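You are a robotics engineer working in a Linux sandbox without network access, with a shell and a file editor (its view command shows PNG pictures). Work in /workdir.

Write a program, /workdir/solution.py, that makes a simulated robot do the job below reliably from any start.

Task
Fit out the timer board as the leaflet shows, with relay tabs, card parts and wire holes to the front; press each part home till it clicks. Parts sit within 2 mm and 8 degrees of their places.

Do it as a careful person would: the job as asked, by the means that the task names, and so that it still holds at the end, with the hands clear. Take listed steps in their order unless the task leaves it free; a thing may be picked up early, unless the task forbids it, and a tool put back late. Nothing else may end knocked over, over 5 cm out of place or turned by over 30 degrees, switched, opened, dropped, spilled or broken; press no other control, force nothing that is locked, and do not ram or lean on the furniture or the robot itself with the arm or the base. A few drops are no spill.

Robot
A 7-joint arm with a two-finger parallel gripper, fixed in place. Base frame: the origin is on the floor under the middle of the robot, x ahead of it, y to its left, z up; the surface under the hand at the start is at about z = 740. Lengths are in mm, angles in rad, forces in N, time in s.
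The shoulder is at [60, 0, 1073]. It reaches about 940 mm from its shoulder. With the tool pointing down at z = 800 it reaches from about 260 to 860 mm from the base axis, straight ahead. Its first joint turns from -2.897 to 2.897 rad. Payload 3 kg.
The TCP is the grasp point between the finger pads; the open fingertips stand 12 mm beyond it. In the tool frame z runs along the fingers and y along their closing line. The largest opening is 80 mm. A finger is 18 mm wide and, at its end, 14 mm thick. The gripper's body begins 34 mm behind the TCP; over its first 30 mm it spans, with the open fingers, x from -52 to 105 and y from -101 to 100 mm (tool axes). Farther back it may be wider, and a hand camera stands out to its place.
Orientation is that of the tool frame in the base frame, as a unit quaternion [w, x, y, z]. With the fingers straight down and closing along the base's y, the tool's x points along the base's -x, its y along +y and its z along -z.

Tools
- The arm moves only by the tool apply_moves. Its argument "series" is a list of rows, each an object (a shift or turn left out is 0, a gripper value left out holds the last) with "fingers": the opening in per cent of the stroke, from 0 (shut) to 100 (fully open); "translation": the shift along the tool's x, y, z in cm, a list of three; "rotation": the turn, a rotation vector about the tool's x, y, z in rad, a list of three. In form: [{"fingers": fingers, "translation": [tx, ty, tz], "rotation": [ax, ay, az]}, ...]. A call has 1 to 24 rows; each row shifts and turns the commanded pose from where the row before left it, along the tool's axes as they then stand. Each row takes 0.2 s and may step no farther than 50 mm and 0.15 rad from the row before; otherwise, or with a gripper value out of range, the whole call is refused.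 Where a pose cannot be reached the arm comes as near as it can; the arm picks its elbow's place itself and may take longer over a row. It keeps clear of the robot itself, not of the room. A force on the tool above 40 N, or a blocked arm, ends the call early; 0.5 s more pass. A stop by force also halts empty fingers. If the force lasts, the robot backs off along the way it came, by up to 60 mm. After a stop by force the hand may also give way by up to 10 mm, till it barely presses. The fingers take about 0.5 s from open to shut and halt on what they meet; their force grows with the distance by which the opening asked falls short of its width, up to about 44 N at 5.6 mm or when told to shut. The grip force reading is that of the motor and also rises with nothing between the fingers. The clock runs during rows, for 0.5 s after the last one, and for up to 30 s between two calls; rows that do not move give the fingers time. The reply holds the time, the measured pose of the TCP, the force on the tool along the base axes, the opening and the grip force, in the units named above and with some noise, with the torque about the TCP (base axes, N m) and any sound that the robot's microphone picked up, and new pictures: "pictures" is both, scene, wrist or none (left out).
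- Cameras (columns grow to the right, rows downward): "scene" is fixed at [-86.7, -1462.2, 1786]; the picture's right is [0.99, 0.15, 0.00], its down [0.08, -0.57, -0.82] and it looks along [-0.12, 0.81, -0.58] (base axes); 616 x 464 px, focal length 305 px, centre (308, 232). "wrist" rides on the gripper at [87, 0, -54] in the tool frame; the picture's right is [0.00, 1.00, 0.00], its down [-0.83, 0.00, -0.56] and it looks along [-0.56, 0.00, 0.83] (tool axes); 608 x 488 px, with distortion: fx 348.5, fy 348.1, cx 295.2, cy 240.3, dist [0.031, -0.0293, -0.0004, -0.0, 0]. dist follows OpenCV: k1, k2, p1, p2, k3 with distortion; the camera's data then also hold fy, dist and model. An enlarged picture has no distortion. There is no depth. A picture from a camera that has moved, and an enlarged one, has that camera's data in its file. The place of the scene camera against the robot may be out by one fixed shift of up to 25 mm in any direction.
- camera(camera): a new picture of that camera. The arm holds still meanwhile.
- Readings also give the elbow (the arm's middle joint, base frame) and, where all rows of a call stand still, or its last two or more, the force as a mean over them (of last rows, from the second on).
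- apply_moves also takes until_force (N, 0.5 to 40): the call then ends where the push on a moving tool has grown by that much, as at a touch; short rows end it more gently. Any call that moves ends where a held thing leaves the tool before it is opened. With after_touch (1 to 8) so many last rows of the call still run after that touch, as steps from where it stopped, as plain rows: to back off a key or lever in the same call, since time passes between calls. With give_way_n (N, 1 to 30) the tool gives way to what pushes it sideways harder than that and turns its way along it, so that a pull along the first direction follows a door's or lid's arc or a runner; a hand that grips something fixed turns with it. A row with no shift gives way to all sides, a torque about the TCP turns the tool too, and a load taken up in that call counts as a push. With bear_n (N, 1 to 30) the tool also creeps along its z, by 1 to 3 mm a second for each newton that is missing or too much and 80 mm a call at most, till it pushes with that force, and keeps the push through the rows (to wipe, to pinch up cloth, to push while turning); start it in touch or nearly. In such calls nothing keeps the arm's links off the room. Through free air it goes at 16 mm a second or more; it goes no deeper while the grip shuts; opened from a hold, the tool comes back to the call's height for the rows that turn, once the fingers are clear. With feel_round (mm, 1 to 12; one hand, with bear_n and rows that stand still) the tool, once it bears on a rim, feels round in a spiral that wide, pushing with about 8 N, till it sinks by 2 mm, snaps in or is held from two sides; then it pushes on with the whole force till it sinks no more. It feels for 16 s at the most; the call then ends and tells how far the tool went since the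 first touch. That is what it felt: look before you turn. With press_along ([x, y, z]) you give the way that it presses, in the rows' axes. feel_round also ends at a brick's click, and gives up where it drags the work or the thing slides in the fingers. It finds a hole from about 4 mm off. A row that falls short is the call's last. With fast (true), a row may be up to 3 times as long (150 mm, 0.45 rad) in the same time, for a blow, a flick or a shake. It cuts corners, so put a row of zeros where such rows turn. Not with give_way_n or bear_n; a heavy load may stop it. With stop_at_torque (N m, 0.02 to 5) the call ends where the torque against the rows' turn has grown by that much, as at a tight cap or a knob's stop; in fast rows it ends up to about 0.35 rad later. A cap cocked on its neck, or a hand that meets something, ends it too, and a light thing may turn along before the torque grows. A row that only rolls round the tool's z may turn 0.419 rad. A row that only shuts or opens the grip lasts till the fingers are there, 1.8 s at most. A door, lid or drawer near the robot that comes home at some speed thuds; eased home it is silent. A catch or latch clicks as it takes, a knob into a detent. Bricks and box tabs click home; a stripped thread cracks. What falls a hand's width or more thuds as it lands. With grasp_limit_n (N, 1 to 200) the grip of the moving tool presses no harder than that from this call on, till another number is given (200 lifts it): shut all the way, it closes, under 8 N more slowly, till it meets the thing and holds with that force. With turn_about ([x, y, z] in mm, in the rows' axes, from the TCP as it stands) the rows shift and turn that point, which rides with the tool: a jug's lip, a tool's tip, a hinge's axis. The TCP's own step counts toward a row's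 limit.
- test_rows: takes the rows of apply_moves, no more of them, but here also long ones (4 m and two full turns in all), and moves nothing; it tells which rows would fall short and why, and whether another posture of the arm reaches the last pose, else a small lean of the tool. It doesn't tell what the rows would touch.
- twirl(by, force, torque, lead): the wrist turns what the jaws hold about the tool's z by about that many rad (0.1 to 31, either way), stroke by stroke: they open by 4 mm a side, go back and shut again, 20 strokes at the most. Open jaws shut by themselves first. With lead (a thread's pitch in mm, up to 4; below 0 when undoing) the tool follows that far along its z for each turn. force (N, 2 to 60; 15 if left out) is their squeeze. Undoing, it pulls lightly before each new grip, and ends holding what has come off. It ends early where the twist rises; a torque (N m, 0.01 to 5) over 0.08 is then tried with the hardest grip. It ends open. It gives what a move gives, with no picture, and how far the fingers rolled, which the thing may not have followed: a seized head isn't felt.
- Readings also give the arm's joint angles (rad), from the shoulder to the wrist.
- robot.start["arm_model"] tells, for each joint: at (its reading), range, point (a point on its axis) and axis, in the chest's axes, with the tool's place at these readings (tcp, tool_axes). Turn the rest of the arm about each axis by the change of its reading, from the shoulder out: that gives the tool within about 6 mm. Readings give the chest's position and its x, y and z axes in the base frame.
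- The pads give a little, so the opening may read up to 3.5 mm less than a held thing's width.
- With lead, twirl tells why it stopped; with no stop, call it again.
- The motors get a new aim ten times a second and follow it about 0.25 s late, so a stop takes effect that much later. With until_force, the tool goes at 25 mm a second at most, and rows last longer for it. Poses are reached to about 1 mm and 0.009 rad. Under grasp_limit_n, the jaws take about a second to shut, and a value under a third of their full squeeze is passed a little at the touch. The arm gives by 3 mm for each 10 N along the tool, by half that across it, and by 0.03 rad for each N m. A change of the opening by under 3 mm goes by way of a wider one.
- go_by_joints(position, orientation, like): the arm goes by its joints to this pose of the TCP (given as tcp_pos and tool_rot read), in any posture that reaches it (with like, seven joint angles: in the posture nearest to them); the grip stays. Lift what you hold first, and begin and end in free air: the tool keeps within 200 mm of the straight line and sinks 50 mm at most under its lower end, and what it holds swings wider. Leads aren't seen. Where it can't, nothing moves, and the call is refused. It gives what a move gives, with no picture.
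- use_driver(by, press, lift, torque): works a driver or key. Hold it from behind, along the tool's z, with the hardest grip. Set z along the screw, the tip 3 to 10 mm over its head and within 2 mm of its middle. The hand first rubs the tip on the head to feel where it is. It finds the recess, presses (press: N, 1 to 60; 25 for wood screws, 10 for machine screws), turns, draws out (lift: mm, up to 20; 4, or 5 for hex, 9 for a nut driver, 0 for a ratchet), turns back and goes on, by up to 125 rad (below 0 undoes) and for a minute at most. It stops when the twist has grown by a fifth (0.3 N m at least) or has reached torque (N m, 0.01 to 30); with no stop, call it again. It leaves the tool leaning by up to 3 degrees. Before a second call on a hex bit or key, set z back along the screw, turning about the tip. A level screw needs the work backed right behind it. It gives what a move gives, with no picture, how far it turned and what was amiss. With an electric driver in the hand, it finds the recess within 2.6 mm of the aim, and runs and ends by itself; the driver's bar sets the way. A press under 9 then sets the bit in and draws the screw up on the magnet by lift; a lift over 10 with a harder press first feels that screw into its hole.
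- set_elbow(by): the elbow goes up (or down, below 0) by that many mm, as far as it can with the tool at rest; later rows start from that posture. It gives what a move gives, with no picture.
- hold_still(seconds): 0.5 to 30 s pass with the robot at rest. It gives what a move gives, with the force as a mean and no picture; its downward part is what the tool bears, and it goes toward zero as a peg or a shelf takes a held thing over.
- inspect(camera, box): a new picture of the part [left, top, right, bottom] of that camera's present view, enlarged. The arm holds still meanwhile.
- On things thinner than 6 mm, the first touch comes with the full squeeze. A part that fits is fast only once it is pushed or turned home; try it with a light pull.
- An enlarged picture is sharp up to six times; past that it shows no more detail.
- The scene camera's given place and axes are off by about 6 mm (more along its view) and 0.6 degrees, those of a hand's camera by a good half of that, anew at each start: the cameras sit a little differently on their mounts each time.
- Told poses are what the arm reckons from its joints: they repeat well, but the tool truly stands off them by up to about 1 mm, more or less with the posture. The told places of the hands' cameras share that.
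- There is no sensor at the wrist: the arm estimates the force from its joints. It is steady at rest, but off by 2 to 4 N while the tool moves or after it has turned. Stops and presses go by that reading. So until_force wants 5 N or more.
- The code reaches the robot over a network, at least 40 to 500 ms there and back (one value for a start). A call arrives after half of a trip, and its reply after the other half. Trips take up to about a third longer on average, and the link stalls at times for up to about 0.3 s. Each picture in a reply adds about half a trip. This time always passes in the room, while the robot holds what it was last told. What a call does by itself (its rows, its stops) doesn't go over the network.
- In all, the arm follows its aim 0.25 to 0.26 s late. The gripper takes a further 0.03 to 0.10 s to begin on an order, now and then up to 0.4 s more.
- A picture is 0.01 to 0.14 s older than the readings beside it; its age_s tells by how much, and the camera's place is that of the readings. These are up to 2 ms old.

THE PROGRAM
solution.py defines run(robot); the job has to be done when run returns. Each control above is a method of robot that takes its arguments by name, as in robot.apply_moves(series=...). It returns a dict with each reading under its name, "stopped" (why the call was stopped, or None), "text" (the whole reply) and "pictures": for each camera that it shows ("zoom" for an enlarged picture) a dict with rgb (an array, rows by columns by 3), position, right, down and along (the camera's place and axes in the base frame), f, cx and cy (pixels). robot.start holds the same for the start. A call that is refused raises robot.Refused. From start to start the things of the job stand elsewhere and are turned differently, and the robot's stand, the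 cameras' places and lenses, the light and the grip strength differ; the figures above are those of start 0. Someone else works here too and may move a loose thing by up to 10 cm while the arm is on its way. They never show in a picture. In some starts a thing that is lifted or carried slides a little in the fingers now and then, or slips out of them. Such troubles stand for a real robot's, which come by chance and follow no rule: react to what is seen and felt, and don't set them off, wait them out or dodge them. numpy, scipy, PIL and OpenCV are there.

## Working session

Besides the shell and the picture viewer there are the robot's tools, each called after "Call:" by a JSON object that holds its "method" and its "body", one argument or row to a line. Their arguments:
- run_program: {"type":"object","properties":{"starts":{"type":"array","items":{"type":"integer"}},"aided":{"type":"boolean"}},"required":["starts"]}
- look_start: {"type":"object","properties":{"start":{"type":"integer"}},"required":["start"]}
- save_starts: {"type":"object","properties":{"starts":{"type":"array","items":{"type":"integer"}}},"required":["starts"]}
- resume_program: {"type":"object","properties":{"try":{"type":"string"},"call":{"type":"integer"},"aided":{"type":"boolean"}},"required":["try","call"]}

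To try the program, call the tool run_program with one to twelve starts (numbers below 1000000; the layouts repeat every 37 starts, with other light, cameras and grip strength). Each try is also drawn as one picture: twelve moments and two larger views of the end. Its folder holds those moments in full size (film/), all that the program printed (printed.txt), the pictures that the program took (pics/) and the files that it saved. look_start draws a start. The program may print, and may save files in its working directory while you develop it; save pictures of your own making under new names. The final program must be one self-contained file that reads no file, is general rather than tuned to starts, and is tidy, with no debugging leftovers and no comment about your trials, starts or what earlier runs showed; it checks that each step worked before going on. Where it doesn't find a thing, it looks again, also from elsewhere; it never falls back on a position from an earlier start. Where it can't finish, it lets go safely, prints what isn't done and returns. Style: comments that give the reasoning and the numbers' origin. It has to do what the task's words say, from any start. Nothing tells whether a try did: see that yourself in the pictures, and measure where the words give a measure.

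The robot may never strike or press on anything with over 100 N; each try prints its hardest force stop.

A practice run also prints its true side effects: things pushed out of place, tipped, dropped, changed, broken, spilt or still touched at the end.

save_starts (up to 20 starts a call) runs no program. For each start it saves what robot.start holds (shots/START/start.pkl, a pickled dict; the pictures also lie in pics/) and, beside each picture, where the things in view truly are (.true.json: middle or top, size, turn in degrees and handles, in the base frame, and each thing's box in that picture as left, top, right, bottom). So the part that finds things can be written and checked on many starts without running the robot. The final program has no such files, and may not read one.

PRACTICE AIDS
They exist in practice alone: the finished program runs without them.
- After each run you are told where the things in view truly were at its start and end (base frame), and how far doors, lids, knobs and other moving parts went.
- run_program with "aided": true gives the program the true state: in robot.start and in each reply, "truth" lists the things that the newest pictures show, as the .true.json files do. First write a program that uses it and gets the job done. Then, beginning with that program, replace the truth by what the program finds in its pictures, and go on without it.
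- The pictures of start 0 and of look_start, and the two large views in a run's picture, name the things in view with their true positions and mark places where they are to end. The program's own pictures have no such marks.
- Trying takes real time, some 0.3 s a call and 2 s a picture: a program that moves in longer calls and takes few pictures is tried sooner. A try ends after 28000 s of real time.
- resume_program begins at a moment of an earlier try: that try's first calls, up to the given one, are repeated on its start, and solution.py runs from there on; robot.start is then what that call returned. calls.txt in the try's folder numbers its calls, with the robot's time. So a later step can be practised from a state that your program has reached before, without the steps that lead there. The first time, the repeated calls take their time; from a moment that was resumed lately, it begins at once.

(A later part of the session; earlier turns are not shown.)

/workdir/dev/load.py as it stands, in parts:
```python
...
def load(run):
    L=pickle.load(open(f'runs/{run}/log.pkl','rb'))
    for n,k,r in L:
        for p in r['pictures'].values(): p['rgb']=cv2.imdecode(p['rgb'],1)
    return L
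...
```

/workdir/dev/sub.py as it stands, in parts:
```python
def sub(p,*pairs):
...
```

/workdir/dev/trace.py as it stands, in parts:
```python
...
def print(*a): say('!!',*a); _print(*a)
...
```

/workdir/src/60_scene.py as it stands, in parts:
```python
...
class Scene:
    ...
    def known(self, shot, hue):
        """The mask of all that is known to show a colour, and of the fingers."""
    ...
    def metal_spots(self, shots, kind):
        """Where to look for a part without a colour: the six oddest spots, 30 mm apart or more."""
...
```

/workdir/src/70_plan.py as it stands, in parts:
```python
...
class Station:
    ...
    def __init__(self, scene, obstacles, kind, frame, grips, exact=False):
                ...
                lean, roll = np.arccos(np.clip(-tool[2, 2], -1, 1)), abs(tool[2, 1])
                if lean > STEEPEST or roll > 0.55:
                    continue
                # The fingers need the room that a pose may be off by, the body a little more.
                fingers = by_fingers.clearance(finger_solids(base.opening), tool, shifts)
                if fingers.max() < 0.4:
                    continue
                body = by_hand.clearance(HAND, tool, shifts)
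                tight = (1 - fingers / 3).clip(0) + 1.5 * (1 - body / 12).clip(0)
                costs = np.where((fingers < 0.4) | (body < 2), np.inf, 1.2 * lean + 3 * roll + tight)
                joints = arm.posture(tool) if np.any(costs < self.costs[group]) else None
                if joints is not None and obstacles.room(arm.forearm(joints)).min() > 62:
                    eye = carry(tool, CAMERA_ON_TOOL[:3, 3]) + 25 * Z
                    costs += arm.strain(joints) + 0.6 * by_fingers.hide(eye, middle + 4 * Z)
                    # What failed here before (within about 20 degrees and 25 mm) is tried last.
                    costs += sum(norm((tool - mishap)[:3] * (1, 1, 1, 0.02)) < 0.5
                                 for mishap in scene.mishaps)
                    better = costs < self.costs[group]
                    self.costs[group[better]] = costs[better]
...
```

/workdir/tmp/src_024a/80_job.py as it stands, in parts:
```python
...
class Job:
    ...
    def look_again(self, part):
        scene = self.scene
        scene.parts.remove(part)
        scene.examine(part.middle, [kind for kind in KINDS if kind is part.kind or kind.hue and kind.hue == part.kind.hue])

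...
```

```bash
            station.costs[number], station.frames[number] = best - grip.cost, frame
            station.routes[number] = tool[:3, 3] + shifts
    return station


def taking_station(scene, obstacles, part, grips):
    if scene.is_stuck(part):
        return sliding_station(scene, obstacles, part, grips)
    return Station(scene, obstacles, part.kind, part.frame, grips)


def free_spots(scene, obstacles, near):
    """Free spots of the bench in easy reach: two off its edges and near a point, then two roomy."""
    grid = np.array([(x, y, 0) for x in range(BENCH_LEFT + 55, BENCH_RIGHT - 54, 5)
                     for y in range(BENCH_FRONT + 55, 70, 5)], float)
    spots, (x, y, _) = carry(scene.board, grid), grid.T
    standing = [solid for solid in obstacles.solids if solid.corners[:, 2].max() > spots[0, 2] + 1]
    room = Obstacles(standing).room(spots + 4 * Z)
    inland = np.min([x - BENCH_LEFT, BENCH_RIGHT - x, y - BENCH_FRONT], 0)
    handy = room.clip(0, 50) + 0.6 * inland.clip(0, 80) - 0.03 * norm(spots - near, axis=1)
    roomy = room.clip(0, 60) + 0.05 * abs(x) - 0.1 * y
    # The hand leans most freely between 500 and 700 mm from the robot's axis.
    awkward = 0.1 * (abs(norm(spots[:, :2], axis=1) - 600) - 100).clip(0)
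    free, chosen = room > 30, []
    for merit in (handy, handy, roomy, roomy):
        if free.any():
            chosen.append(grid[np.where(free, merit - awkward, -np.inf).argmax()])
            free &= norm(grid - chosen[-1], axis=1) > 90
    return chosen


def resting_places(scene, obstacles, part, attitude):
    """Free poses that a part can be left in."""
    kind, yaws = part.kind, QUARTER_TURNS
    nests = CARD_NESTS if kind in CARDS else {PIN: PIN_NESTS, FUSE: FUSE_NESTS}.get(kind)
    if attitude == "as it is":
        if kind in CARDS and abs(part.frame[2, 1]) < 0.9 or kind is PIN and part.frame[2, 2] > 0.5:
            return []                   # on an edge or a tip, it would fall over
        rotations = [yaw @ (inv(scene.board) @ part.frame)[:3, :3] for yaw in yaws]
    elif nests and attitude == "upright":
        # A pin is let go with a good half of its stem in the holder, and sinks in by itself.
        frames = [scene.board @ pose(nest + 4 * Z * (kind is PIN), yaw) for nest in nests
                  for yaw in (yaws[::2] if kind.round_about is None else yaws[:1])]
        return [frame for frame in frames
                if all(norm(other.middle - carry(frame, kind.middle)) > 15
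                       for other in scene.parts if other is not part)]
    elif kind is FUSE or kind in CARDS and attitude != "lying":
        return []
    else:
        # A lying part has its top to the left or right, as the bench's free strips run that way.
        # Tipped by 64 degrees from standing on its head, it is past its balance and lies down.
        tip = {"upright": 0, "lying": np.pi / 2, "toppling": 2.02}[attitude]
        on_broad_side = kind in CARDS or kind is SINK and tip
        spins = yaws[:1] if kind is PIN else yaws[1::2] if on_broad_side else yaws
        rotations = [turn(angle * Y) @ spin for angle in sorted({-tip, tip}) for spin in spins]
    rests = [pose(-rotation @ kind.middle * (1, 1, 0) - (kind.corners @ rotation[2]).min() * Z,
                  rotation) for rotation in rotations]
    return [scene.board @ shifted(rest, spot)
            for spot in free_spots(scene, obstacles, part.middle) for rest in rests]


class Move:
    """Take a part from a station with one of the grips and leave it at `end` (`final`: its seat)."""

    def __init__(self, part, grips, number, station, end, final=False):
        self.part, self.grip, self.end, self.final = part, grips[number], end, final
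        self.start, self.route = station.frames[number], station.routes.get(number)


def seat_is_free(scene, part, goal, ignored=()):
    """Whether the loose parts leave room at a seat for a part and the fingers that bring it."""
    others = [other for other in scene.loose() if other is not part and other not in ignored]
    obstacles = scene.obstacles([part, *ignored])
    station = Station(scene, obstacles, part.kind, goal, grips_of(part.kind, False))
    return station.costs.min() < np.inf and all(
        Obstacles(other.solids).clearance(part.kind.solids, goal) > 2 for other in others)


def plan(scene, part, goal, ignored=()):
    """The first move of the cheapest way to bring a part to its seat, or None."""
    kind, obstacles = part.kind, scene.obstacles([part, *ignored])
    if not seat_is_free(scene, part, goal, ignored):
        return None
    for every in (False, True):
        grips = grips_of(kind, every)
        start = taking_station(scene, obstacles, part, grips)
        end = Station(scene, obstacles, kind, goal, grips)
        own = np.array([grip.cost for grip in grips])
        pressing = end.costs + own + 3 * (own - 0.6).clip(0)    # only a firm grip bears the push
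        if (start.costs + pressing).min() < 1.5 + REGRASP:
            break
    if np.isinf(start.costs.min()):
        return None
    # Backwards from the goal: the cost to finish by a station, with the part held in each grip.
    # A lying part may hide which side is its front, so it is rather stood up and looked at first.
    unsure = len(kind.flips) > 1 and part.frame[2, 2] < 0.5
    to_finish, obstacles = [(end, pressing + 4 * REGRASP * unsure)], scene.obstacles([part])
    for attitude in ("upright", "lying"):
        cheapest = min((start.costs + costs).min() for _, costs in to_finish)
        if cheapest < (1.5 + REGRASP if attitude == "upright" else np.inf):
            break
        onward = np.min([pressing] + [costs for _, costs in to_finish], 0)
        for frame in resting_places(scene, obstacles, part, attitude):
            station = Station(scene, obstacles, kind, frame, grips)
            way = norm((frame - part.frame)[:3, 3]) + norm((frame - goal)[:3, 3])
            rest = REGRASP + CARRY * way + (station.costs + onward).min()
            to_finish.append((station, own + station.costs + rest))
    station, costs = min(to_finish, key=lambda way: (start.costs + way[1]).min())
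    best = (start.costs + costs).argmin()
    if np.isinf(start.costs[best] + costs[best]):
        return None
    return Move(part, grips, best, start, station.frames[best], station is end)


def cheapest_rest(scene, part, grips, costs):
    """The cheapest of some grips to leave a part somewhere free with: its number and the pose."""
    obstacles, rough = scene.obstacles([part]), grips[0].rough
    numbers = np.sort(np.argsort(costs)[:np.isfinite(costs).sum()][:300 if rough else None])
    for attitude in ("as it is",) if rough else ("upright", "lying", "toppling", "as it is"):
        ways = []
        for frame in resting_places(scene, obstacles, part, attitude):
            away = norm((frame - part.frame)[:3, 3])
            if away > 30 or part is scene.held:
                station = Station(scene, obstacles, part.kind, frame, [grips[n] for n in numbers])
                total = station.costs + costs[numbers] + CARRY * (1 + 3 * rough) * away
                ways.append((total.min(), numbers[total.argmin()], station.frames[total.argmin()]))
        if ways and min(ways, key=first)[0] < np.inf:
            return min(ways, key=first)[1:]
    return None, None


def ways_to_take(scene, obstacles, part):
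    """Ever larger sets of grips for a part where it is, each with its station and costs."""
    for stage in range(2 if scene.is_stuck(part) else 3):
        grips = rough_grips(part) if stage == 2 else grips_of(part.kind, stage == 1)
        station = taking_station(scene, obstacles, part, grips)
        yield grips, station, station.costs + [grip.cost for grip in grips]


def taking_cost(scene, obstacles, part):
    least = np.inf
    for _, _, costs in ways_to_take(scene, obstacles, part):
        least = min(least, costs.min(initial=np.inf))
        if least < 2:
            break
    return least


def plan_aside(scene, part, ignored=()):
    """A move that takes a part into the open, or None."""
    least, move = np.inf, None
    for grips, start, costs in ways_to_take(scene, scene.obstacles([part, *ignored]), part):
        if costs.min(initial=np.inf) < least:
            number, end = cheapest_rest(scene, part, grips, costs)
            if end is not None and costs[number] < least:
                least, move = costs[number], Move(part, grips, number, start, end)
        if least < 2:
            break
    return move


def plan_fetching(scene, part, goal):
    """A move that brings a part to where it is easier to take, if its seat is free for it."""
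    return plan_aside(scene, part) if seat_is_free(scene, part, goal) else None


def plan_clearing(scene, part, goal):
    """A move that takes away a neighbour which keeps a part from its seat, or None."""
    others = [other for other in scene.loose() if other is not part]
    for ignored in ([other for other in others if other.kind not in CARDS], others):
        move = plan(scene, part, goal, ignored) or plan_aside(scene, part, ignored)
        if move:
            hand = HAND + finger_solids(move.grip.opening)
            hand += moved(part.kind.solids, inv(move.grip.tool))
            rooms = {other: min(Obstacles(other.solids).clearance(hand, frame @ move.grip.tool)
                                for frame in (move.start, move.end)) for other in ignored}
            for other in sorted(rooms, key=rooms.get):
                move = plan_aside(scene, other) if rooms[other] < 2 else None
                if move:
                    return move
    return None


def plan_ahead(scene, steps):
    """A move that brings out a part which those fitted before it would wall in, or None."""
    kinds = [kind for kind, _ in steps]
    for part in scene.loose():
        if part.kind in kinds[1:] and not part.stays_free and not scene.is_stuck(part):
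            earlier = steps[:len(kinds) - 1 - kinds[::-1].index(part.kind)]
            gone = [part] + [other for other in scene.loose() if other.kind in dict(earlier)]
            fitted = [solid for kind, seat in earlier
                      for solid in moved(kind.solids, scene.board @ pose(seat))]
            later = taking_cost(scene, Obstacles(scene.solids(gone) + fitted), part)
            now = taking_cost(scene, scene.obstacles([part]), part) if later > 2 else later
            part.stays_free = later < now + 0.7
            move = None if part.stays_free else plan_aside(scene, part)
            if move:
                return move
    return None
E
cat > src/80_job.py <<'E'


# ---------------------------------------------------------------------------------------------
# The job
# ---------------------------------------------------------------------------------------------
class Job:
    def __init__(self, arm):
        self.arm, self.scene, self.surveys, self.grip = arm, None, 0, None

    def get_bearings(self):
        self.scene = Scene(self.arm)
        self.scene.get_bearings()

    def fit_part(self, steps):
        """Do the first of the steps left. Each round acts on what is seen then."""
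        scene, name = self.scene, steps[0][0].name
        troubles, troubled, self.surveys = 0, False, 0
        for _ in range(24):
            tool = None
            try:
                if troubled:
                    self.free_hand()
                    # A lost part must be found first, and something may have been put in the way.
                    if troubles % 2 == 0 or any(scene.missing(kind) for kind, _ in steps):
                        scene.take_stock(scene.survey(troubles - 1))
                    troubled = False
                move = self.next_move(steps)
                if move is None:
                    break
                tool = move.start @ move.grip.tool
                self.pick(move)
                tool = move.end @ move.grip.tool
                if move.final:
                    self.press_home(move.end)
                    return
                self.set_down(move.end)
            except Trouble as trouble:
                print(f"{name}: {trouble}")
                troubles, troubled = troubles + 1, True
                if tool is not None:
                    scene.mishaps.append(tool)
                if troubles == 9:
                    break
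        raise Trouble(f"the {name} couldn't be found, taken or pressed home")

    def next_move(self, steps):
        """What to move next: the step's part, or one in its way. Looks round if need be."""
        scene, (kind, seat) = self.scene, steps[0]
        goal = scene.board @ pose(seat)
        move = plan_ahead(scene, steps)
        while move is None:
            wanted = sorted(scene.loose(kind), key=lambda part: norm(part.frame - goal))
            for planner, part in itertools.product((plan, plan_fetching, plan_clearing), wanted):
                move = move or planner(scene, part, goal)
            if move or self.surveys == 4:
                break
            scene.parts = [part for part in scene.parts if part not in wanted]
            scene.take_stock(scene.survey(self.surveys))
            self.surveys += 1
        return move

    # -- picking

    def pick(self, move):
        arm, scene, part, grip = self.arm, self.scene, move.part, move.grip
        part.frame, self.grip = move.start, grip
        up = way_up(part.frame @ grip.tool)
        scene.travel(shifted(part.frame @ grip.tool, 30 * up), opening=grip.opening)
        # A last look, from the posture of the grasp: the part may have been moved meanwhile.
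        shot = arm.zoom(part.middle, part.kind.size + 30)
        share, frame = refine([shot], part.kind, part.frame, [1.5, 1.5, 0.3, 0.01, 0.01, 0.05],
                              (2, 1, 0.5, 0.6), scene.around(part.middle, [part]))
        if share < FOUND or norm(carry(frame, part.kind.middle) - part.middle) > 4:
            self.look_again(part)
            raise Trouble("it isn't where it was")
        part.frame = frame
        tool = frame @ grip.tool
        arm.settle(shifted(tool, 20 * up))
        # 8 N is twice what the force reading may be off by while the tool moves.
        if arm.shift(-20 * up, step=3, until_force=8, rest=1) and arm.tool[2, 3] > tool[2, 3] + 1.5:
            arm.shift(30 * up)
            self.look_again(part)
            raise Trouble("the hand met something on its way down")
        arm.settle(tool)
        if grip.deeper and move.route is None:
            arm.shift(-grip.deeper * Z, step=1, rest=1)
        arm.follow([], opening=0, rest=1)
        if not self.holds():
            arm.follow([], opening=grip.opening, rest=1)
            arm.shift(30 * up, step=8)
            self.look_again(part)
            raise Trouble("the fingers didn't close on it squarely")
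        # The pads centre and square the part; only its place along their faces stays as it was.
        miss = (inv(arm.tool) @ tool)[:3, 3]
        scene.held, scene.in_hand = part, shifted(inv(grip.tool), miss * (1, 0, 1))
        free = move.route is None or self.slide(move.route)
        # The lift is guarded, so that a part which is caught on something isn't torn off it.
        if not free or arm.shift(20 * Z, step=4, until_force=25) or not self.holds():
            self.let_go()
            self.look_again(part)
            raise Trouble("it didn't come up with the hand")

    def slide(self, route):
        """Draw the held pin along a route of 1 mm steps. Returns whether it got to the end.

        The pin drags with up to 20 N, and the arm yields 0.35 mm to each N. So each step aims that
        far ahead of where the hand is, and 3 mm more, in the direction that the route goes on.
        """
        arm, reached, level = self.arm, [-np.inf] * 4, (1, 1, 0)
        while self.holds():
            here = arm.tool[:3, 3]
            reached.append(norm(route - here, axis=1).argmin())
            if reached[-1] > len(route) - 4 or reached[-1] < reached[-5] + 2:   # there, or jammed
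                break
            way = (route[min(reached[-1] + 4, len(route) - 1)] - here) * level
            lag = (arm.aim[:3, 3] - here) * level
            if arm.follow([shifted(arm.aim, way / norm(way) * min(norm(lag) + 3, 10) - lag)]):
                break
        arm.shift((arm.tool - arm.aim)[:3, 3] * level)
        return reached[-1] > len(route) - 4

    def holds(self):
        """Whether the opening suits the grip. The pads give, so it reads 1 to 2 mm too little."""
        width = self.grip.width
        if self.grip.rough:
            return EMPTY < self.arm.gap < width + 3.5
        return max(width - 2.8, EMPTY) < self.arm.gap < width + 0.5

    def look_again(self, part):
        """Forget a part, and find whatever of its colour now lies there."""
        hue = part.kind.hue
        self.scene.parts.remove(part)
        self.scene.examine(part.middle, [k for k in KINDS if k.hue == hue] if hue else [part.kind])

    # -- placing

    def see_in_hand(self):
        """Measure the held part's pose in the hand, where it may have slid down or swung."""
        arm, scene, kind = self.arm, self.scene, self.scene.held.kind
        if not self.holds():
            raise Trouble("it has slipped in the fingers")
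        middle = carry(scene.in_hand, kind.middle)
        centred = shifted(scene.in_hand, -carry(scene.in_hand, kind.hold[3] * Z) * Y)
        shot = arm.zoom(carry(arm.tool, middle), kind.size + 25)
        blockers = scene.around(carry(arm.tool, middle))
        down = shot.tool[:3, :3].T @ -Z * (1, 0, 1)

        def match(guess, reaches):
            """The pads leave it a shift along their faces and a swing about their closing line."""
            def place(values, _=None):
                return shot.tool @ turned_about(middle, values[3] * Y) @ shifted(guess, values[:3])

            values, share = fit([shot], kind.solids, place, [0.7, 0.5, 1, 0.03], reaches, blockers)
            seen = inv(shot.tool) @ place(values)
            # A changed pose must fit clearly better, the more so if it isn't just a slide down.
            shift = carry(seen, kind.middle) - middle
            doubt = (min(0.02 * norm(shift), 0.05) + 0.03 * abs(np.cross(shift, down)[1])
                     + norm(turn_vector(seen @ inv(centred))))
            return share - min(doubt, 0.2), seen

        guesses = [shifted(turned_about(4 * Z, swung * Y) @ centred, slid * down)
                   for slid in np.arange(-2, 13, 2) for swung in (-0.3, -0.15, 0, 0.15, 0.3)]
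        guesses += [shifted(centred, aside * X) for aside in (-6, -4, -2, 2, 4, 6)]
        likely = sorted((match(guess, (1.2,)) for guess in guesses), key=first, reverse=True)[:4]
        guesses = [centred] + [guess for _, guess in likely]
        share, seen = max((match(guess, (1.5, 0.8, 0.4, 0.5)) for guess in guesses), key=first)
        if share < 0.15:
            raise Trouble("it can't be made out in the fingers")
        scene.in_hand = seen

    def hover(self, goal):
        """Hold the part over a pose, checked by eye. Returns the tool's pose that puts it there."""
        arm, scene = self.arm, self.scene
        for _ in range(3):
            planned = goal @ inv(scene.in_hand)
            scene.travel(shifted(planned, 22 * Z))      # its foot then clears any rim by 10 mm
            if not self.grip.rough:
                self.see_in_hand()
            tool, obstacles = goal @ inv(scene.in_hand), scene.obstacles()
            if (obstacles.clearance(HAND, tool) < 1
                    or obstacles.clearance(finger_solids(self.grip.opening - 2), tool) < -1):
                raise Trouble("as it is held now, the hand would be in the way")
            if norm(turn_vector(tool @ inv(planned))) < 0.1:
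                break
        return tool

    def local_offset(self, goal):
        """The arm's own error varies by 1 mm with its posture; the board, seen now, shows it."""
        arm, scene, here = self.arm, self.scene, pose(goal[:3, 3])
        blockers = [solid for part in scene.parts if part is not scene.held for solid in part.solids]
        blockers += moved(scene.held.kind.solids, arm.tool @ scene.in_hand)
        values, share = fit([arm.look()], moved(BOARD, inv(here) @ scene.board),
                            lambda v, _: nudged(here, v), [0.7, 0.7, 0.5, 0.002, 0.002, 0.003],
                            (1.5, 1, 0.6, 0.6), blockers)
        return values[:3] * (share > 0.3)

    def press_home(self, goal):
        arm, part = self.arm, self.scene.held
        for hardest in (30, 36):        # under the 40 N at which the robot stops by itself
            tool = self.hover(goal)
            tool = shifted(tool, self.local_offset(goal))
            arm.settle(shifted(tool, 13 * Z))
            arm.sounds = ""
            # The catches give at 10 to 20 N, and the arm yields 1 mm to each 2 N. A harder push
            # follows only where the part has gone into its socket, not where it stands on the rim.
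            arm.shift(-25 * Z, step=1.2, until_force=9 if part.kind is SINK else 21)
            entered = arm.tool[2, 3] < tool[2, 3] + 6.5
            if part.kind is not SINK and entered and "snap" not in arm.sounds:
                arm.shift(-22 * Z, step=1.2, until_force=hardest)
            short = arm.tool[2, 3] - tool[2, 3]
            arm.shift(max(arm.tool[2, 3] - arm.aim[2, 3] - 1, 0) * Z, step=3, rest=1)   # ease off
            # The heat sink has no catch: it is home once it has sunk into its 5 mm deep frame.
            if short < 2 if part.kind is SINK else "snap" in arm.sounds:
                self.let_go()
                part.frame, part.seated = goal, True
                return
            print(f"{part.kind.name}: no click, {short:.1f} mm short")
            arm.shift((22 - short) * Z, step=3)
        raise Trouble("it doesn't click home")

    def set_down(self, goal):
        arm, part = self.arm, self.scene.held
        tool = self.hover(goal)
        arm.settle(shifted(tool, 12 * Z))
        arm.shift(-13 * Z, step=1.2, until_force=6, rest=1)
        if arm.tool[2, 3] > tool[2, 3] + (10 if self.grip.rough else 5):
            arm.shift(20 * Z, step=4)
            raise Trouble("it met something as it was set down")
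        self.let_go()
        self.look_again(part)

    def let_go(self):
        arm, scene = self.arm, self.scene
        if arm.gap > EMPTY:
            scene.held.frame = arm.tool @ scene.in_hand
        scene.held = None
        arm.follow([], opening=self.grip.opening, rest=1)
        arm.shift(30 * way_up(arm.tool), step=8)

    def free_hand(self):
        """After trouble: leave what the fingers still hold on a free spot, lowered to a touch."""
        arm, scene, part = self.arm, self.scene, self.scene.held
        if part is None:
            return
        self.grip = Grip(inv(scene.in_hand), arm.gap + 1, rough=self.grip.rough)
        if arm.gap > EMPTY:
            try:
                _, goal = cheapest_rest(scene, part, [self.grip], np.zeros(1))
                if goal is not None:
                    self.set_down(goal)
            except Trouble as trouble:
                print(f"{part.kind.name}: {trouble}")
        if scene.held is None:
            return
        if arm.gap > EMPTY:             # held in no known way: lower it from an upright hand
            spot = carry(scene.board, free_spots(scene, scene.obstacles(), arm.tool[:3, 3])[0])
            scene.travel(pose(spot + 75 * Z, tool_rotation(heading_of(scene.board) + np.pi)))
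            arm.shift(-65 * Z, step=3, until_force=6)
            self.let_go()
            self.look_again(part)
        else:
            scene.parts.remove(part)
            scene.held = None
            arm.follow([], opening=OPEN / 2, rest=1)

    def withdraw(self):
        """Hand empty, open, and well above the board."""
        self.free_hand()
        self.scene.look_at((0, -40, 35), 0, 0.2, 350)


def persist(action):
    """Try something up to three times."""
    for _ in range(2):
        try:
            return action()
        except Trouble as trouble:
            print(f"Trying again: {trouble}")
    return action()


def run(robot):
    job, steps = Job(Arm(robot)), list(STEPS)
    # A fit that finds nothing to work on ends in a ValueError; the hand is withdrawn then too.
    failures = (Trouble, robot.Refused, ValueError)
    try:
        persist(job.get_bearings)
        while steps:
            job.fit_part(steps)
            steps.pop(0)
        print("All parts are fitted.")
    except failures as trouble:
        print(f"Stopped: {trouble}. Not fitted: {', '.join(kind.name for kind, _ in steps)}.")
    try:
        if job.scene:
            persist(job.withdraw)
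    except failures as trouble:
        print(f"The hand couldn't be withdrawn: {trouble}.")
E
cat > /tmp/e.py <<'E'
exec(open('/workdir/dev/sub.py').read())
sub('40_arm.py',('''OPEN = 80.0
''','''OPEN = 80.0
EMPTY = 0.4                             # an opening less than even a card leaves between the pads
'''))
E
./py /tmp/e.py; awk 'length>100 {print FILENAME":"FNR": "$0}' src/*.py; ./build; sed -n 1,40p dev/rt.py; cat dev/rtdiff.py dev/plantest.py dev/load.py; ls tmp/rt
```

```text
src/70_plan.py:127:                 costs = np.where((fingers < 0.4) | (body < 2), np.inf, 1.2 * lean + 3 * roll + tight)
src/70_plan.py:262:     """Take a part from a station with one of the grips and leave it at `end` (`final`: its seat)."""
src/80_job.py:190:         blockers = [solid for part in scene.parts if part is not scene.held for solid in part.solids]
# rt.py [SRC=dir] out.pkl regex : recognise on saved cases whose trace line matches
import pickle,glob,sys,os,re,time
for _f in sorted(glob.glob(os.environ.get('SRC','src')+'/[1-9]*.py')): exec(compile(open(_f).read(),_f,'exec'))
np.set_printoptions(suppress=True,linewidth=170,precision=1)
KN={k.name:k for k in KINDS}
_ms=markings_seen; V=[]
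def markings_seen(*a): v=_ms(*a); V.append(int(v)); return v
def load_case(f):
    c=pickle.load(open(f,'rb')); shots=[]
    for d in c['shots']:
        s=Shot.__new__(Shot); s.__dict__=dict(d); s.camera=Camera(); s.camera.__dict__=d['camera']; s.raw=cv2.imdecode(d['raw'],1); shots.append(s)
    sc=Scene.__new__(Scene); sc.held=None; sc.mishaps=[]; sc.board=c['board']; sc.leaflet=c['leaflet']
    sc.parts=[Part(KN[n],F) for n,F in c['parts']]; sc.parts=[p for p in sc.parts if norm((p.middle-c['spot'])[:2])>25]
    sc.parts+=[Part(KN[n],sc.board@pose(s)) for n,s in c['seated']]
    return c,sc,shots
def desc(sc,F): G=inv(sc.board)@F; return f"{G[:3,3]} yaw {np.degrees(heading_of(G)):.0f} tilt {np.degrees(angle_between(G[:3,2],Z)):.0f}"
def run_case(f):
    c,sc,shots=load_case(f); spot=c['spot']; k0=KN[shots[0].tag[8:]]; hue=k0.hue; kinds=[k for k in KINDS if k is k0 or hue and k.hue==hue]
    S,P,out,best=[],[],[],(0,None,None); V.clear(); t=time.time()
    for s in shots:
        if hue:
            near=[p for p in colour_patches(s,hue,sc.known(s,hue)) if len(p)/s.scale(spot)**2>35]
            if not near: continue
            P.append(min(near,key=lambda p:norm(p.mean(0)-s.project(spot))))
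        S.append(s)
        if len(S)>1:
            r=sc.recognise(S[-2:],P[-2:],spot,kinds); out.append(round(float(r[0]),2)); best=max(best,r,key=first)
            if best[0]>.62: break
    return dict(out=out,share=best[0],kind=best[1] and best[1].name,frame=best[2],desc=best[1] and desc(sc,best[2]),votes=list(V),t=time.time()-t,line=c['line'])
def index():
    if not os.path.exists('cases.idx') or len(pickle.load(open('cases.idx','rb')))!=len(glob.glob('cases/*')):
        pickle.dump({f:pickle.load(open(f,'rb'))['line'] for f in sorted(glob.glob('cases/*'))},open('cases.idx','wb'))
    return pickle.load(open('cases.idx','rb'))
if __name__=='__main__':
    R={}; fs=[f for f,l in index().items() if re.search(sys.argv[2],f+' '+l)]
    for f in fs[::int(os.environ.get('STEP',1))]:
        R[f]=r=run_case(f)
        if os.environ.get('V'): print(f[6:-4],r['out'],r['kind'],r['desc'],r['votes'],f"{r['t']:.1f}s",'| was',r['line'][8:],flush=True)
    pickle.dump(R,open(sys.argv[1],'wb')); print(len(R),'cases',round(sum(r['t'] for r in R.values())),'s')
import pickle,sys,numpy as np
A,B=(pickle.load(open(f,'rb')) for f in sys.argv[1:3]); d=[]
for f in A:
    if f not in B: continue
    a,b=A[f],B[f]; ok=[x['share']>=.45 for x in(a,b)]
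    if all(ok):
        G=np.linalg.inv(a['frame'])@b['frame']; d.append(b['share']-a['share'])
        ang=np.degrees(np.arccos(np.clip(G[2,2] if 'pin' in a['kind'] or 'dish' in a['kind'] else abs(G[0,0]) if a['kind'] in('fuse','heat sink') else (np.trace(G[:3,:3])-1)/2,-1,1)))
        if a['kind']==b['kind'] and ang<3 and (np.linalg.norm(G[:3,3])<1 or a['kind']=='fuse') and abs(d[-1])<.1: continue
    elif not any(ok): continue
    print(f[6:-4],a['out'],a['kind'],a['desc'],'=>',b['out'],b['kind'] if b['kind']!=a['kind'] else '',b['desc'],b['votes'])
print(len(d),'both found; share change',np.percentile(d,[0,10,50,90,100]).round(2),'time',round(sum(x['t'] for x in A.values())),round(sum(x['t'] for x in B.values())))
exec(open('dev/load.py').read())
class R: pass
def truth_scene(s):
    r=R(); r.start=pickle.load(open(f'shots/{s}/start.pkl','rb')); a=Arm(r)
    t=json.load(open(f'shots/{s}/pics/000_scene.true.json'))['things']+json.load(open(f'shots/{s}/pics/000_wrist.true.json'))['things']
    T=list({(x['name'],tuple(x['centre'])):x for x in t}.values())
    c=[x for x in T if 'red disp' in x['name']][0]; board=pose((*c['centre'][:2],740),turn(Z*np.radians(c['yaw'])))@pose((235,6,0))
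    sc=Scene.__new__(Scene); sc.arm=a; sc.parts=[]; sc.held=None; sc.mishaps=[]; sc.board=board; sc.leaflet=board@pose((0,125,0))
    for x in T:
        if x['name']=='leaflet': sc.leaflet=pose((*x['centre'][:2],740),turn(Z*np.radians(x['yaw'])))@pose((0,-94,0))
        k=[k for k in KINDS if k.name.split()[0] in x['name'] and k.name.split()[-1] in x['name'] or (k is DISH and 'ball' in x['name'])]
        if not k: continue
        k=k[0]; Rm=turn(Z*np.radians(x['yaw'])); tilt=x.get('tilt',0)
        if k is FUSE: F=board@pose(min(FUSE_NESTS,key=lambda n:norm(carry(board,n)-x['centre'])))
        elif 'card' in k.name: F=board@pose(CARD_NESTS[k is PURPLE_CARD],turn(.06*X))
        else:
            if k is not DISH and tilt>3: Rm=Rm@turn(np.radians(tilt)*(Y if k is BLOCKS[1] and s==7 or tilt<30 else X))
            F=pose(x['centre'],Rm)@pose(-k.middle); F[2,3]+=x['foot_top_z'][0]-carry(F,k.corners)[:,2].min() if k is not DISH else 740-F[2,3]
        sc.parts.append(Part(k,levelled(k,F)))
    return snap(sc)
def snap(sc):
    for p in sc.parts:
        if sc.is_stuck(p): x,y,_=carry(inv(sc.board)@p.frame,17*Z); p.frame=sc.board@pose((x,y,STUCK_FOOT))
    return sc
def desc(sc,F): G=inv(sc.board)@F; return f"{G[:3,3].round()} tilt {np.degrees(angle_between(G[:3,2],Z)):.0f}"
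def lean(F): return round(np.degrees(angle_between(F[:3,2],-Z)))
def simulate(sc,s,verbose=False):
    job=Job.__new__(Job); job.scene=sc; job.arm=sc.arm; sc.survey=lambda a:[]; sc.take_stock=lambda s:None
    steps=list(STEPS); t0=time.time()
    while steps:
        kind=steps[0][0]
        for n in range(8):
            t=time.time(); job.surveys=4
            if not sc.loose(kind): print(s,kind.name,'absent') if hasattr(sc,'real') else 0; break
            was=[desc(sc,p.frame) for p in sc.loose(kind)]
            m=job.next_move(steps)
            if m is None: print(s,kind.name,was,'FAIL',round(time.time()-t),flush=True); sc.parts.remove(sc.loose(kind)[0]); break
            part=m.part
            if verbose or m.route is not None or m.grip.cost>.7 or not m.final or time.time()-t>8: print(s,f'[{kind.name}]' if kind is not part.kind else '',part.kind.name,desc(sc,part.frame),'->','home' if m.final else desc(sc,m.end),'ROUGH'*m.grip.rough+(f'SLIDE {len(m.route)} {carry(inv(sc.board),m.route[-1]).round()}' if m.route is not None else ''),f'own {m.grip.cost:.1f} leans',lean(m.start@m.grip.tool),lean(m.end@m.grip.tool),m.grip.tool[:3,3].round(1),f'{time.time()-t:.0f}s',flush=True)
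            part.frame=m.end
            if m.final: part.seated=True; break
            if part.kind is PIN and part.frame[2,2]>.9: part.frame=shifted(part.frame,-4*Z)
            part.frame=levelled(part.kind,part.frame); part.stays_free=False
        else: print(s,kind.name,'LOOP')
        steps.pop(0)
    print(s,'total',round(time.time()-t0))
def real_scene(f):
    d=pickle.load(open(f,'rb')); r=R(); r.start=pickle.load(open('shots/0/start.pkl','rb'))
    sc=Scene.__new__(Scene); sc.arm=Arm(r); sc.held=None; sc.mishaps=[]; sc.board=d['board']; sc.leaflet=d['leaflet']; sc.real=1
    sc.parts=[Part([k for k in KINDS if k.name==n][0],F) for n,F in d['parts']]
    return snap(sc)
def any_scene(s): return real_scene(f'scenes/{s}.pkl') if os.path.exists(f'scenes/{s}.pkl') else truth_scene(s)
if __name__=='__main__':
    for s in map(int,sys.argv[1:]): simulate(any_scene(s),s)
import pickle,json,time,glob,sys
for _f in sorted(glob.glob('src/[1-9]*.py')): exec(compile(open(_f).read(),_f,'exec'))
np.set_printoptions(suppress=True,linewidth=170,precision=3)
def load(run):
    L=pickle.load(open(f'runs/{run}/log.pkl','rb'))
    for n,k,r in L:
        for p in r['pictures'].values(): p['rgb']=cv2.imdecode(p['rgb'],1)
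    return L
class FakeRobot:
    def __init__(s,L): s.start=L[0][2]
def shots_of(L,cam=None):
    a=Arm(FakeRobot(L))
    if cam: a.camera=cam
    out=[]
    for n,k,r in L:
        a.take(r)
        if r['pictures']: a.shot.tag=r['tag']; a.shot.truth=r.get('truth'); out.append(a.shot)
    return a,out
def montage(ims,out,cols=4,w=400,flip=True):
    T=[]
    for im in ims:
        lab=None
        if isinstance(im,tuple): im,lab=im
        im=np.uint8(np.clip(im,0,255))
        im=cv2.resize(im[::-1,::-1,::-1] if flip else im[...,::-1],(w,int(w*488/608)),interpolation=cv2.INTER_AREA)
        if lab: cv2.putText(im,lab,(4,16),0,0.5,(0,255,255),1)
        T.append(im)
    while len(T)%cols: T.append(T[0]*0)
    cv2.imwrite(out,np.vstack([np.hstack(T[i:i+cols]) for i in range(0,len(T),cols)]),[1,90])
def draw(shot,solids,im=None,col=(255,0,255),blockers=()):
    im=np.uint8(shot.rgb.clip(0,255)) if im is None else im
    p,n,t=outline_points(shot,solids,shot.fingers()+list(blockers),4)
    for u in shot.project(p): cv2.circle(im,tuple(np.int32(u*8)),6,col,-1,cv2.LINE_AA,3)
    return im
import os
def calibrated(run):
    """shots, board with a cached calibration"""
    L=load(run); a,S=shots_of(L); f=f'runs/{run}/cal.pkl'
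    sv=[x for x in S if x.tag=='survey'][:3]
    if os.path.exists(f): a.camera.__dict__,board=pickle.load(open(f,'rb'))
    else:
        sh=sv[1]; c=sh.on_level(sh.centre,740); az=np.arctan2(c[1],c[0])-np.pi/2
        _,board=match_board(sh,c,500,2.5,az+np.radians(np.arange(-45,46,3)))
        measure_colour_cast(a.camera,sv,board)
        board=calibrate(a.camera,sv+[x for x in S if x.tag=='cal'],board); pickle.dump((a.camera.__dict__,board),open(f,'wb'))
    return a,S,board
def scene_of(run):
    """scene (no parts) and shots of a traced run"""
    L=load(run); a,S=shots_of(L); f=f'runs/{run}/cal.pkl'
    sv=[x for x in S if x.tag=='survey'][:3]
    if os.path.exists(f): a.camera.__dict__,board,lf=pickle.load(open(f,'rb'))
    else:
        sh=sv[1]; c=sh.on_level(sh.centre,740); az=np.arctan2(c[1],c[0])-np.pi/2
        _,board=match_board(sh,c,500,2.5,az+np.radians(np.arange(-45,46,3)))
        measure_colour_cast(a.camera,sv,board)
        board=calibrate(a.camera,sv+[x for x in S if x.tag=='cal'],board); lf=find_leaflet(sv,board); pickle.dump((a.camera.__dict__,board,lf),open(f,'wb'))
    sc=Scene.__new__(Scene); sc.arm=a; sc.parts=[]; sc.held=None; sc.mishaps=[]; sc.board=board; sc.leaflet=lf
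    return sc,S,L
def run_scene(run):
    """scene as dumped by a traced run, with all its shots (by call number)"""
    L=load(run); d=pickle.load(open(f'runs/{run}/scene.pkl','rb')); a=Arm(FakeRobot(L)); a.camera.__dict__=d['camera']; S={}
    for i,(n,k,r) in enumerate(L):
        a.take(r)
        if r['pictures']: a.shot.tag=r['tag']; S[i]=a.shot
    sc=Scene.__new__(Scene); sc.arm=a; sc.held=None; sc.mishaps=[]; sc.board=d['board']; sc.leaflet=d['leaflet']
    sc.parts=[Part([k for k in KINDS if k.name==n][0],F) for n,F in d['parts']]
    return sc,S,L
a.txt
b.txt
c.txt
d.txt
e.txt
new_metal.pkl
new_metal2.pkl
new_relay.pkl
new_rest.pkl
old_metal.pkl
old_relay.pkl
old_rest.pkl
```

```bash
cd /workdir && cat > /tmp/e.py <<'E'
exec(open('/workdir/dev/sub.py').read())
sub('70_plan.py',
('''                tight = (1 - fingers / 3).clip(0) + 1.5 * (1 - body / 12).clip(0)
                costs = np.where((fingers < 0.4) | (body < 2), np.inf, 1.2 * lean + 3 * roll + tight)
''','''                costs = (1.2 * lean + 3 * roll
                         + (1 - fingers / 3).clip(0) + 1.5 * (1 - body / 12).clip(0))
                costs[(fingers < 0.4) | (body < 2)] = np.inf
'''),
('''    """Take a part from a station with one of the grips and leave it at `end` (`final`: its seat)."""''',
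'''    """Take a part from a station in one of the grips and leave it at `end` (`final`: its seat)."""'''))
sub('80_job.py',
('''        blockers = [solid for part in scene.parts if part is not scene.held for solid in part.solids]
''','''        blockers = [solid for part in scene.parts if part is not scene.held
                    for solid in part.solids]
'''))
E
./py /tmp/e.py; ./build; sed -i "s#glob.glob('src/\[1-9\]\*.py')#glob.glob(__import__('os').environ.get('SRC','src')+'/[1-9]*.py')#" dev/load.py; head -2 dev/load.py
(SRC=tmp/src_024a T=550 ./py dev/plantest.py 0 3 7 10 12 20 21 31 > /tmp/pa.txt 2>&1 &  T=550 ./py dev/plantest.py 0 3 7 10 12 20 21 31 > /tmp/pb.txt 2>&1; wait); diff <(sed -E 's/ [0-9]+s$//; s/total.*//' /tmp/pa.txt) <(sed -E 's/ [0-9]+s$//; s/total.*//' /tmp/pb.txt) && wc -l /tmp/pa.txt /tmp/pb.txt; tail -3 /tmp/pb.txt
```

```text
import pickle,json,time,glob,sys
for _f in sorted(glob.glob(__import__('os').environ.get('SRC','src')+'/[1-9]*.py')): exec(compile(open(_f).read(),_f,'exec'))
  17 /tmp/pa.txt
  17 /tmp/pb.txt
  34 total
31  heat sink [  87. -124.   -0.] tilt 0 -> home  own 0.0 leans 0 0 [ 0.  0. 20.] 9s
31  short terminal block [203. 175.   0.] tilt 1 -> home  own 1.1 leans 56 55 [-4.9  0.  25. ] 13s
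31 total 25
```

```bash
cd /workdir && (STEP=25 SRC=tmp/src_024a T=500 ./py dev/rt.py /tmp/ra.pkl . & STEP=25 T=500 ./py dev/rt.py /tmp/rb.pkl . ; wait); ./py dev/rtdiff.py /tmp/ra.pkl /tmp/rb.pkl
cat > /tmp/u.py <<'E'
import ast,re,builtins,subprocess
s=''.join(open(f).read() for f in sorted(__import__('glob').glob('src/*.py'))); t=ast.parse(s)
names=[n.id for n in ast.walk(t) if isinstance(n,ast.Name) and isinstance(n.ctx,ast.Load)]+[n.attr for n in ast.walk(t) if isinstance(n,ast.Attribute) and isinstance(n.ctx,ast.Load)]
d=set()
for n in ast.walk(t):
    if isinstance(n,(ast.FunctionDef,ast.ClassDef)): d.add(n.name)
    if isinstance(n,ast.Name) and isinstance(n.ctx,ast.Store): d.add(n.id)
    if isinstance(n,ast.Attribute) and isinstance(n.ctx,ast.Store): d.add(n.attr)
    if isinstance(n,ast.alias): d.add(n.asname or n.name)
    if isinstance(n,ast.arg): d.add(n.arg)
print('unused',sorted(x for x in d if x not in names))
print('undefined',sorted({n.id for n in ast.walk(t) if isinstance(n,ast.Name)}-d-set(dir(builtins))))
for f in ast.walk(t):
    if isinstance(f,ast.FunctionDef):
        st={n.id for n in ast.walk(f) if isinstance(n,ast.Name) and isinstance(n.ctx,ast.Store)}|{a.arg for a in f.args.args}
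        ld={n.id for n in ast.walk(f) if isinstance(n,ast.Name) and isinstance(n.ctx,ast.Load)}
        u=st-ld-{'_','self'}
        if u: print(f.name,u)
E
./py /tmp/u.py
./py - <<'E'
import pickle,glob,os,sys
res=[]
for src in('tmp/src_024a','src'):
    os.environ['SRC']=src; G={'__name__':'x'}; exec(open('dev/load.py').read(),G)
    sc,S,L=G['run_scene']('023_start20'); sv=[s for s in S.values() if s.tag=='survey'][:3]
    sc.parts=[p for p in sc.parts if p.kind.hue]
    res.append([x.round(1).tolist() for k in('FUSE','SINK') for x in sc.metal_spots(sv,G[k])]+[int(sc.known(sv[1],h).sum()) for h in G['HUE_ANGLES']]+[G['find_leaflet'](sv,sc.board)[:3,3].round(2).tolist()])
print(res[0]==res[1],len(res[0]))
E
```

```text
52 cases 204 s
52 cases 207 s
34 both found; share change [0. 0. 0. 0. 0.] time 204 207
unused ['_', '__init__', 'run']
undefined ['trouble']
hover {'arm'}
True 23
```

```bash
cd /workdir && cat > /tmp/e.py <<'E'
exec(open('/workdir/dev/sub.py').read())
sub('80_job.py',
('''        arm, scene = self.arm, self.scene
        for _ in range(3):
            planned''','''        scene = self.scene
        for _ in range(3):
            planned'''))
E
./py /tmp/e.py; ./py /tmp/u.py; ./build; awk 'length>100 {print FILENAME":"FNR": "$0}' src/*.py; wc -l solution.py; grep -c "DROPPED" solution.py; ls runs | tail -3
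```

```text
unused ['_', '__init__', 'run']
undefined ['trouble']
2173 solution.py
0
023_start28
023_start31
023_start9
```

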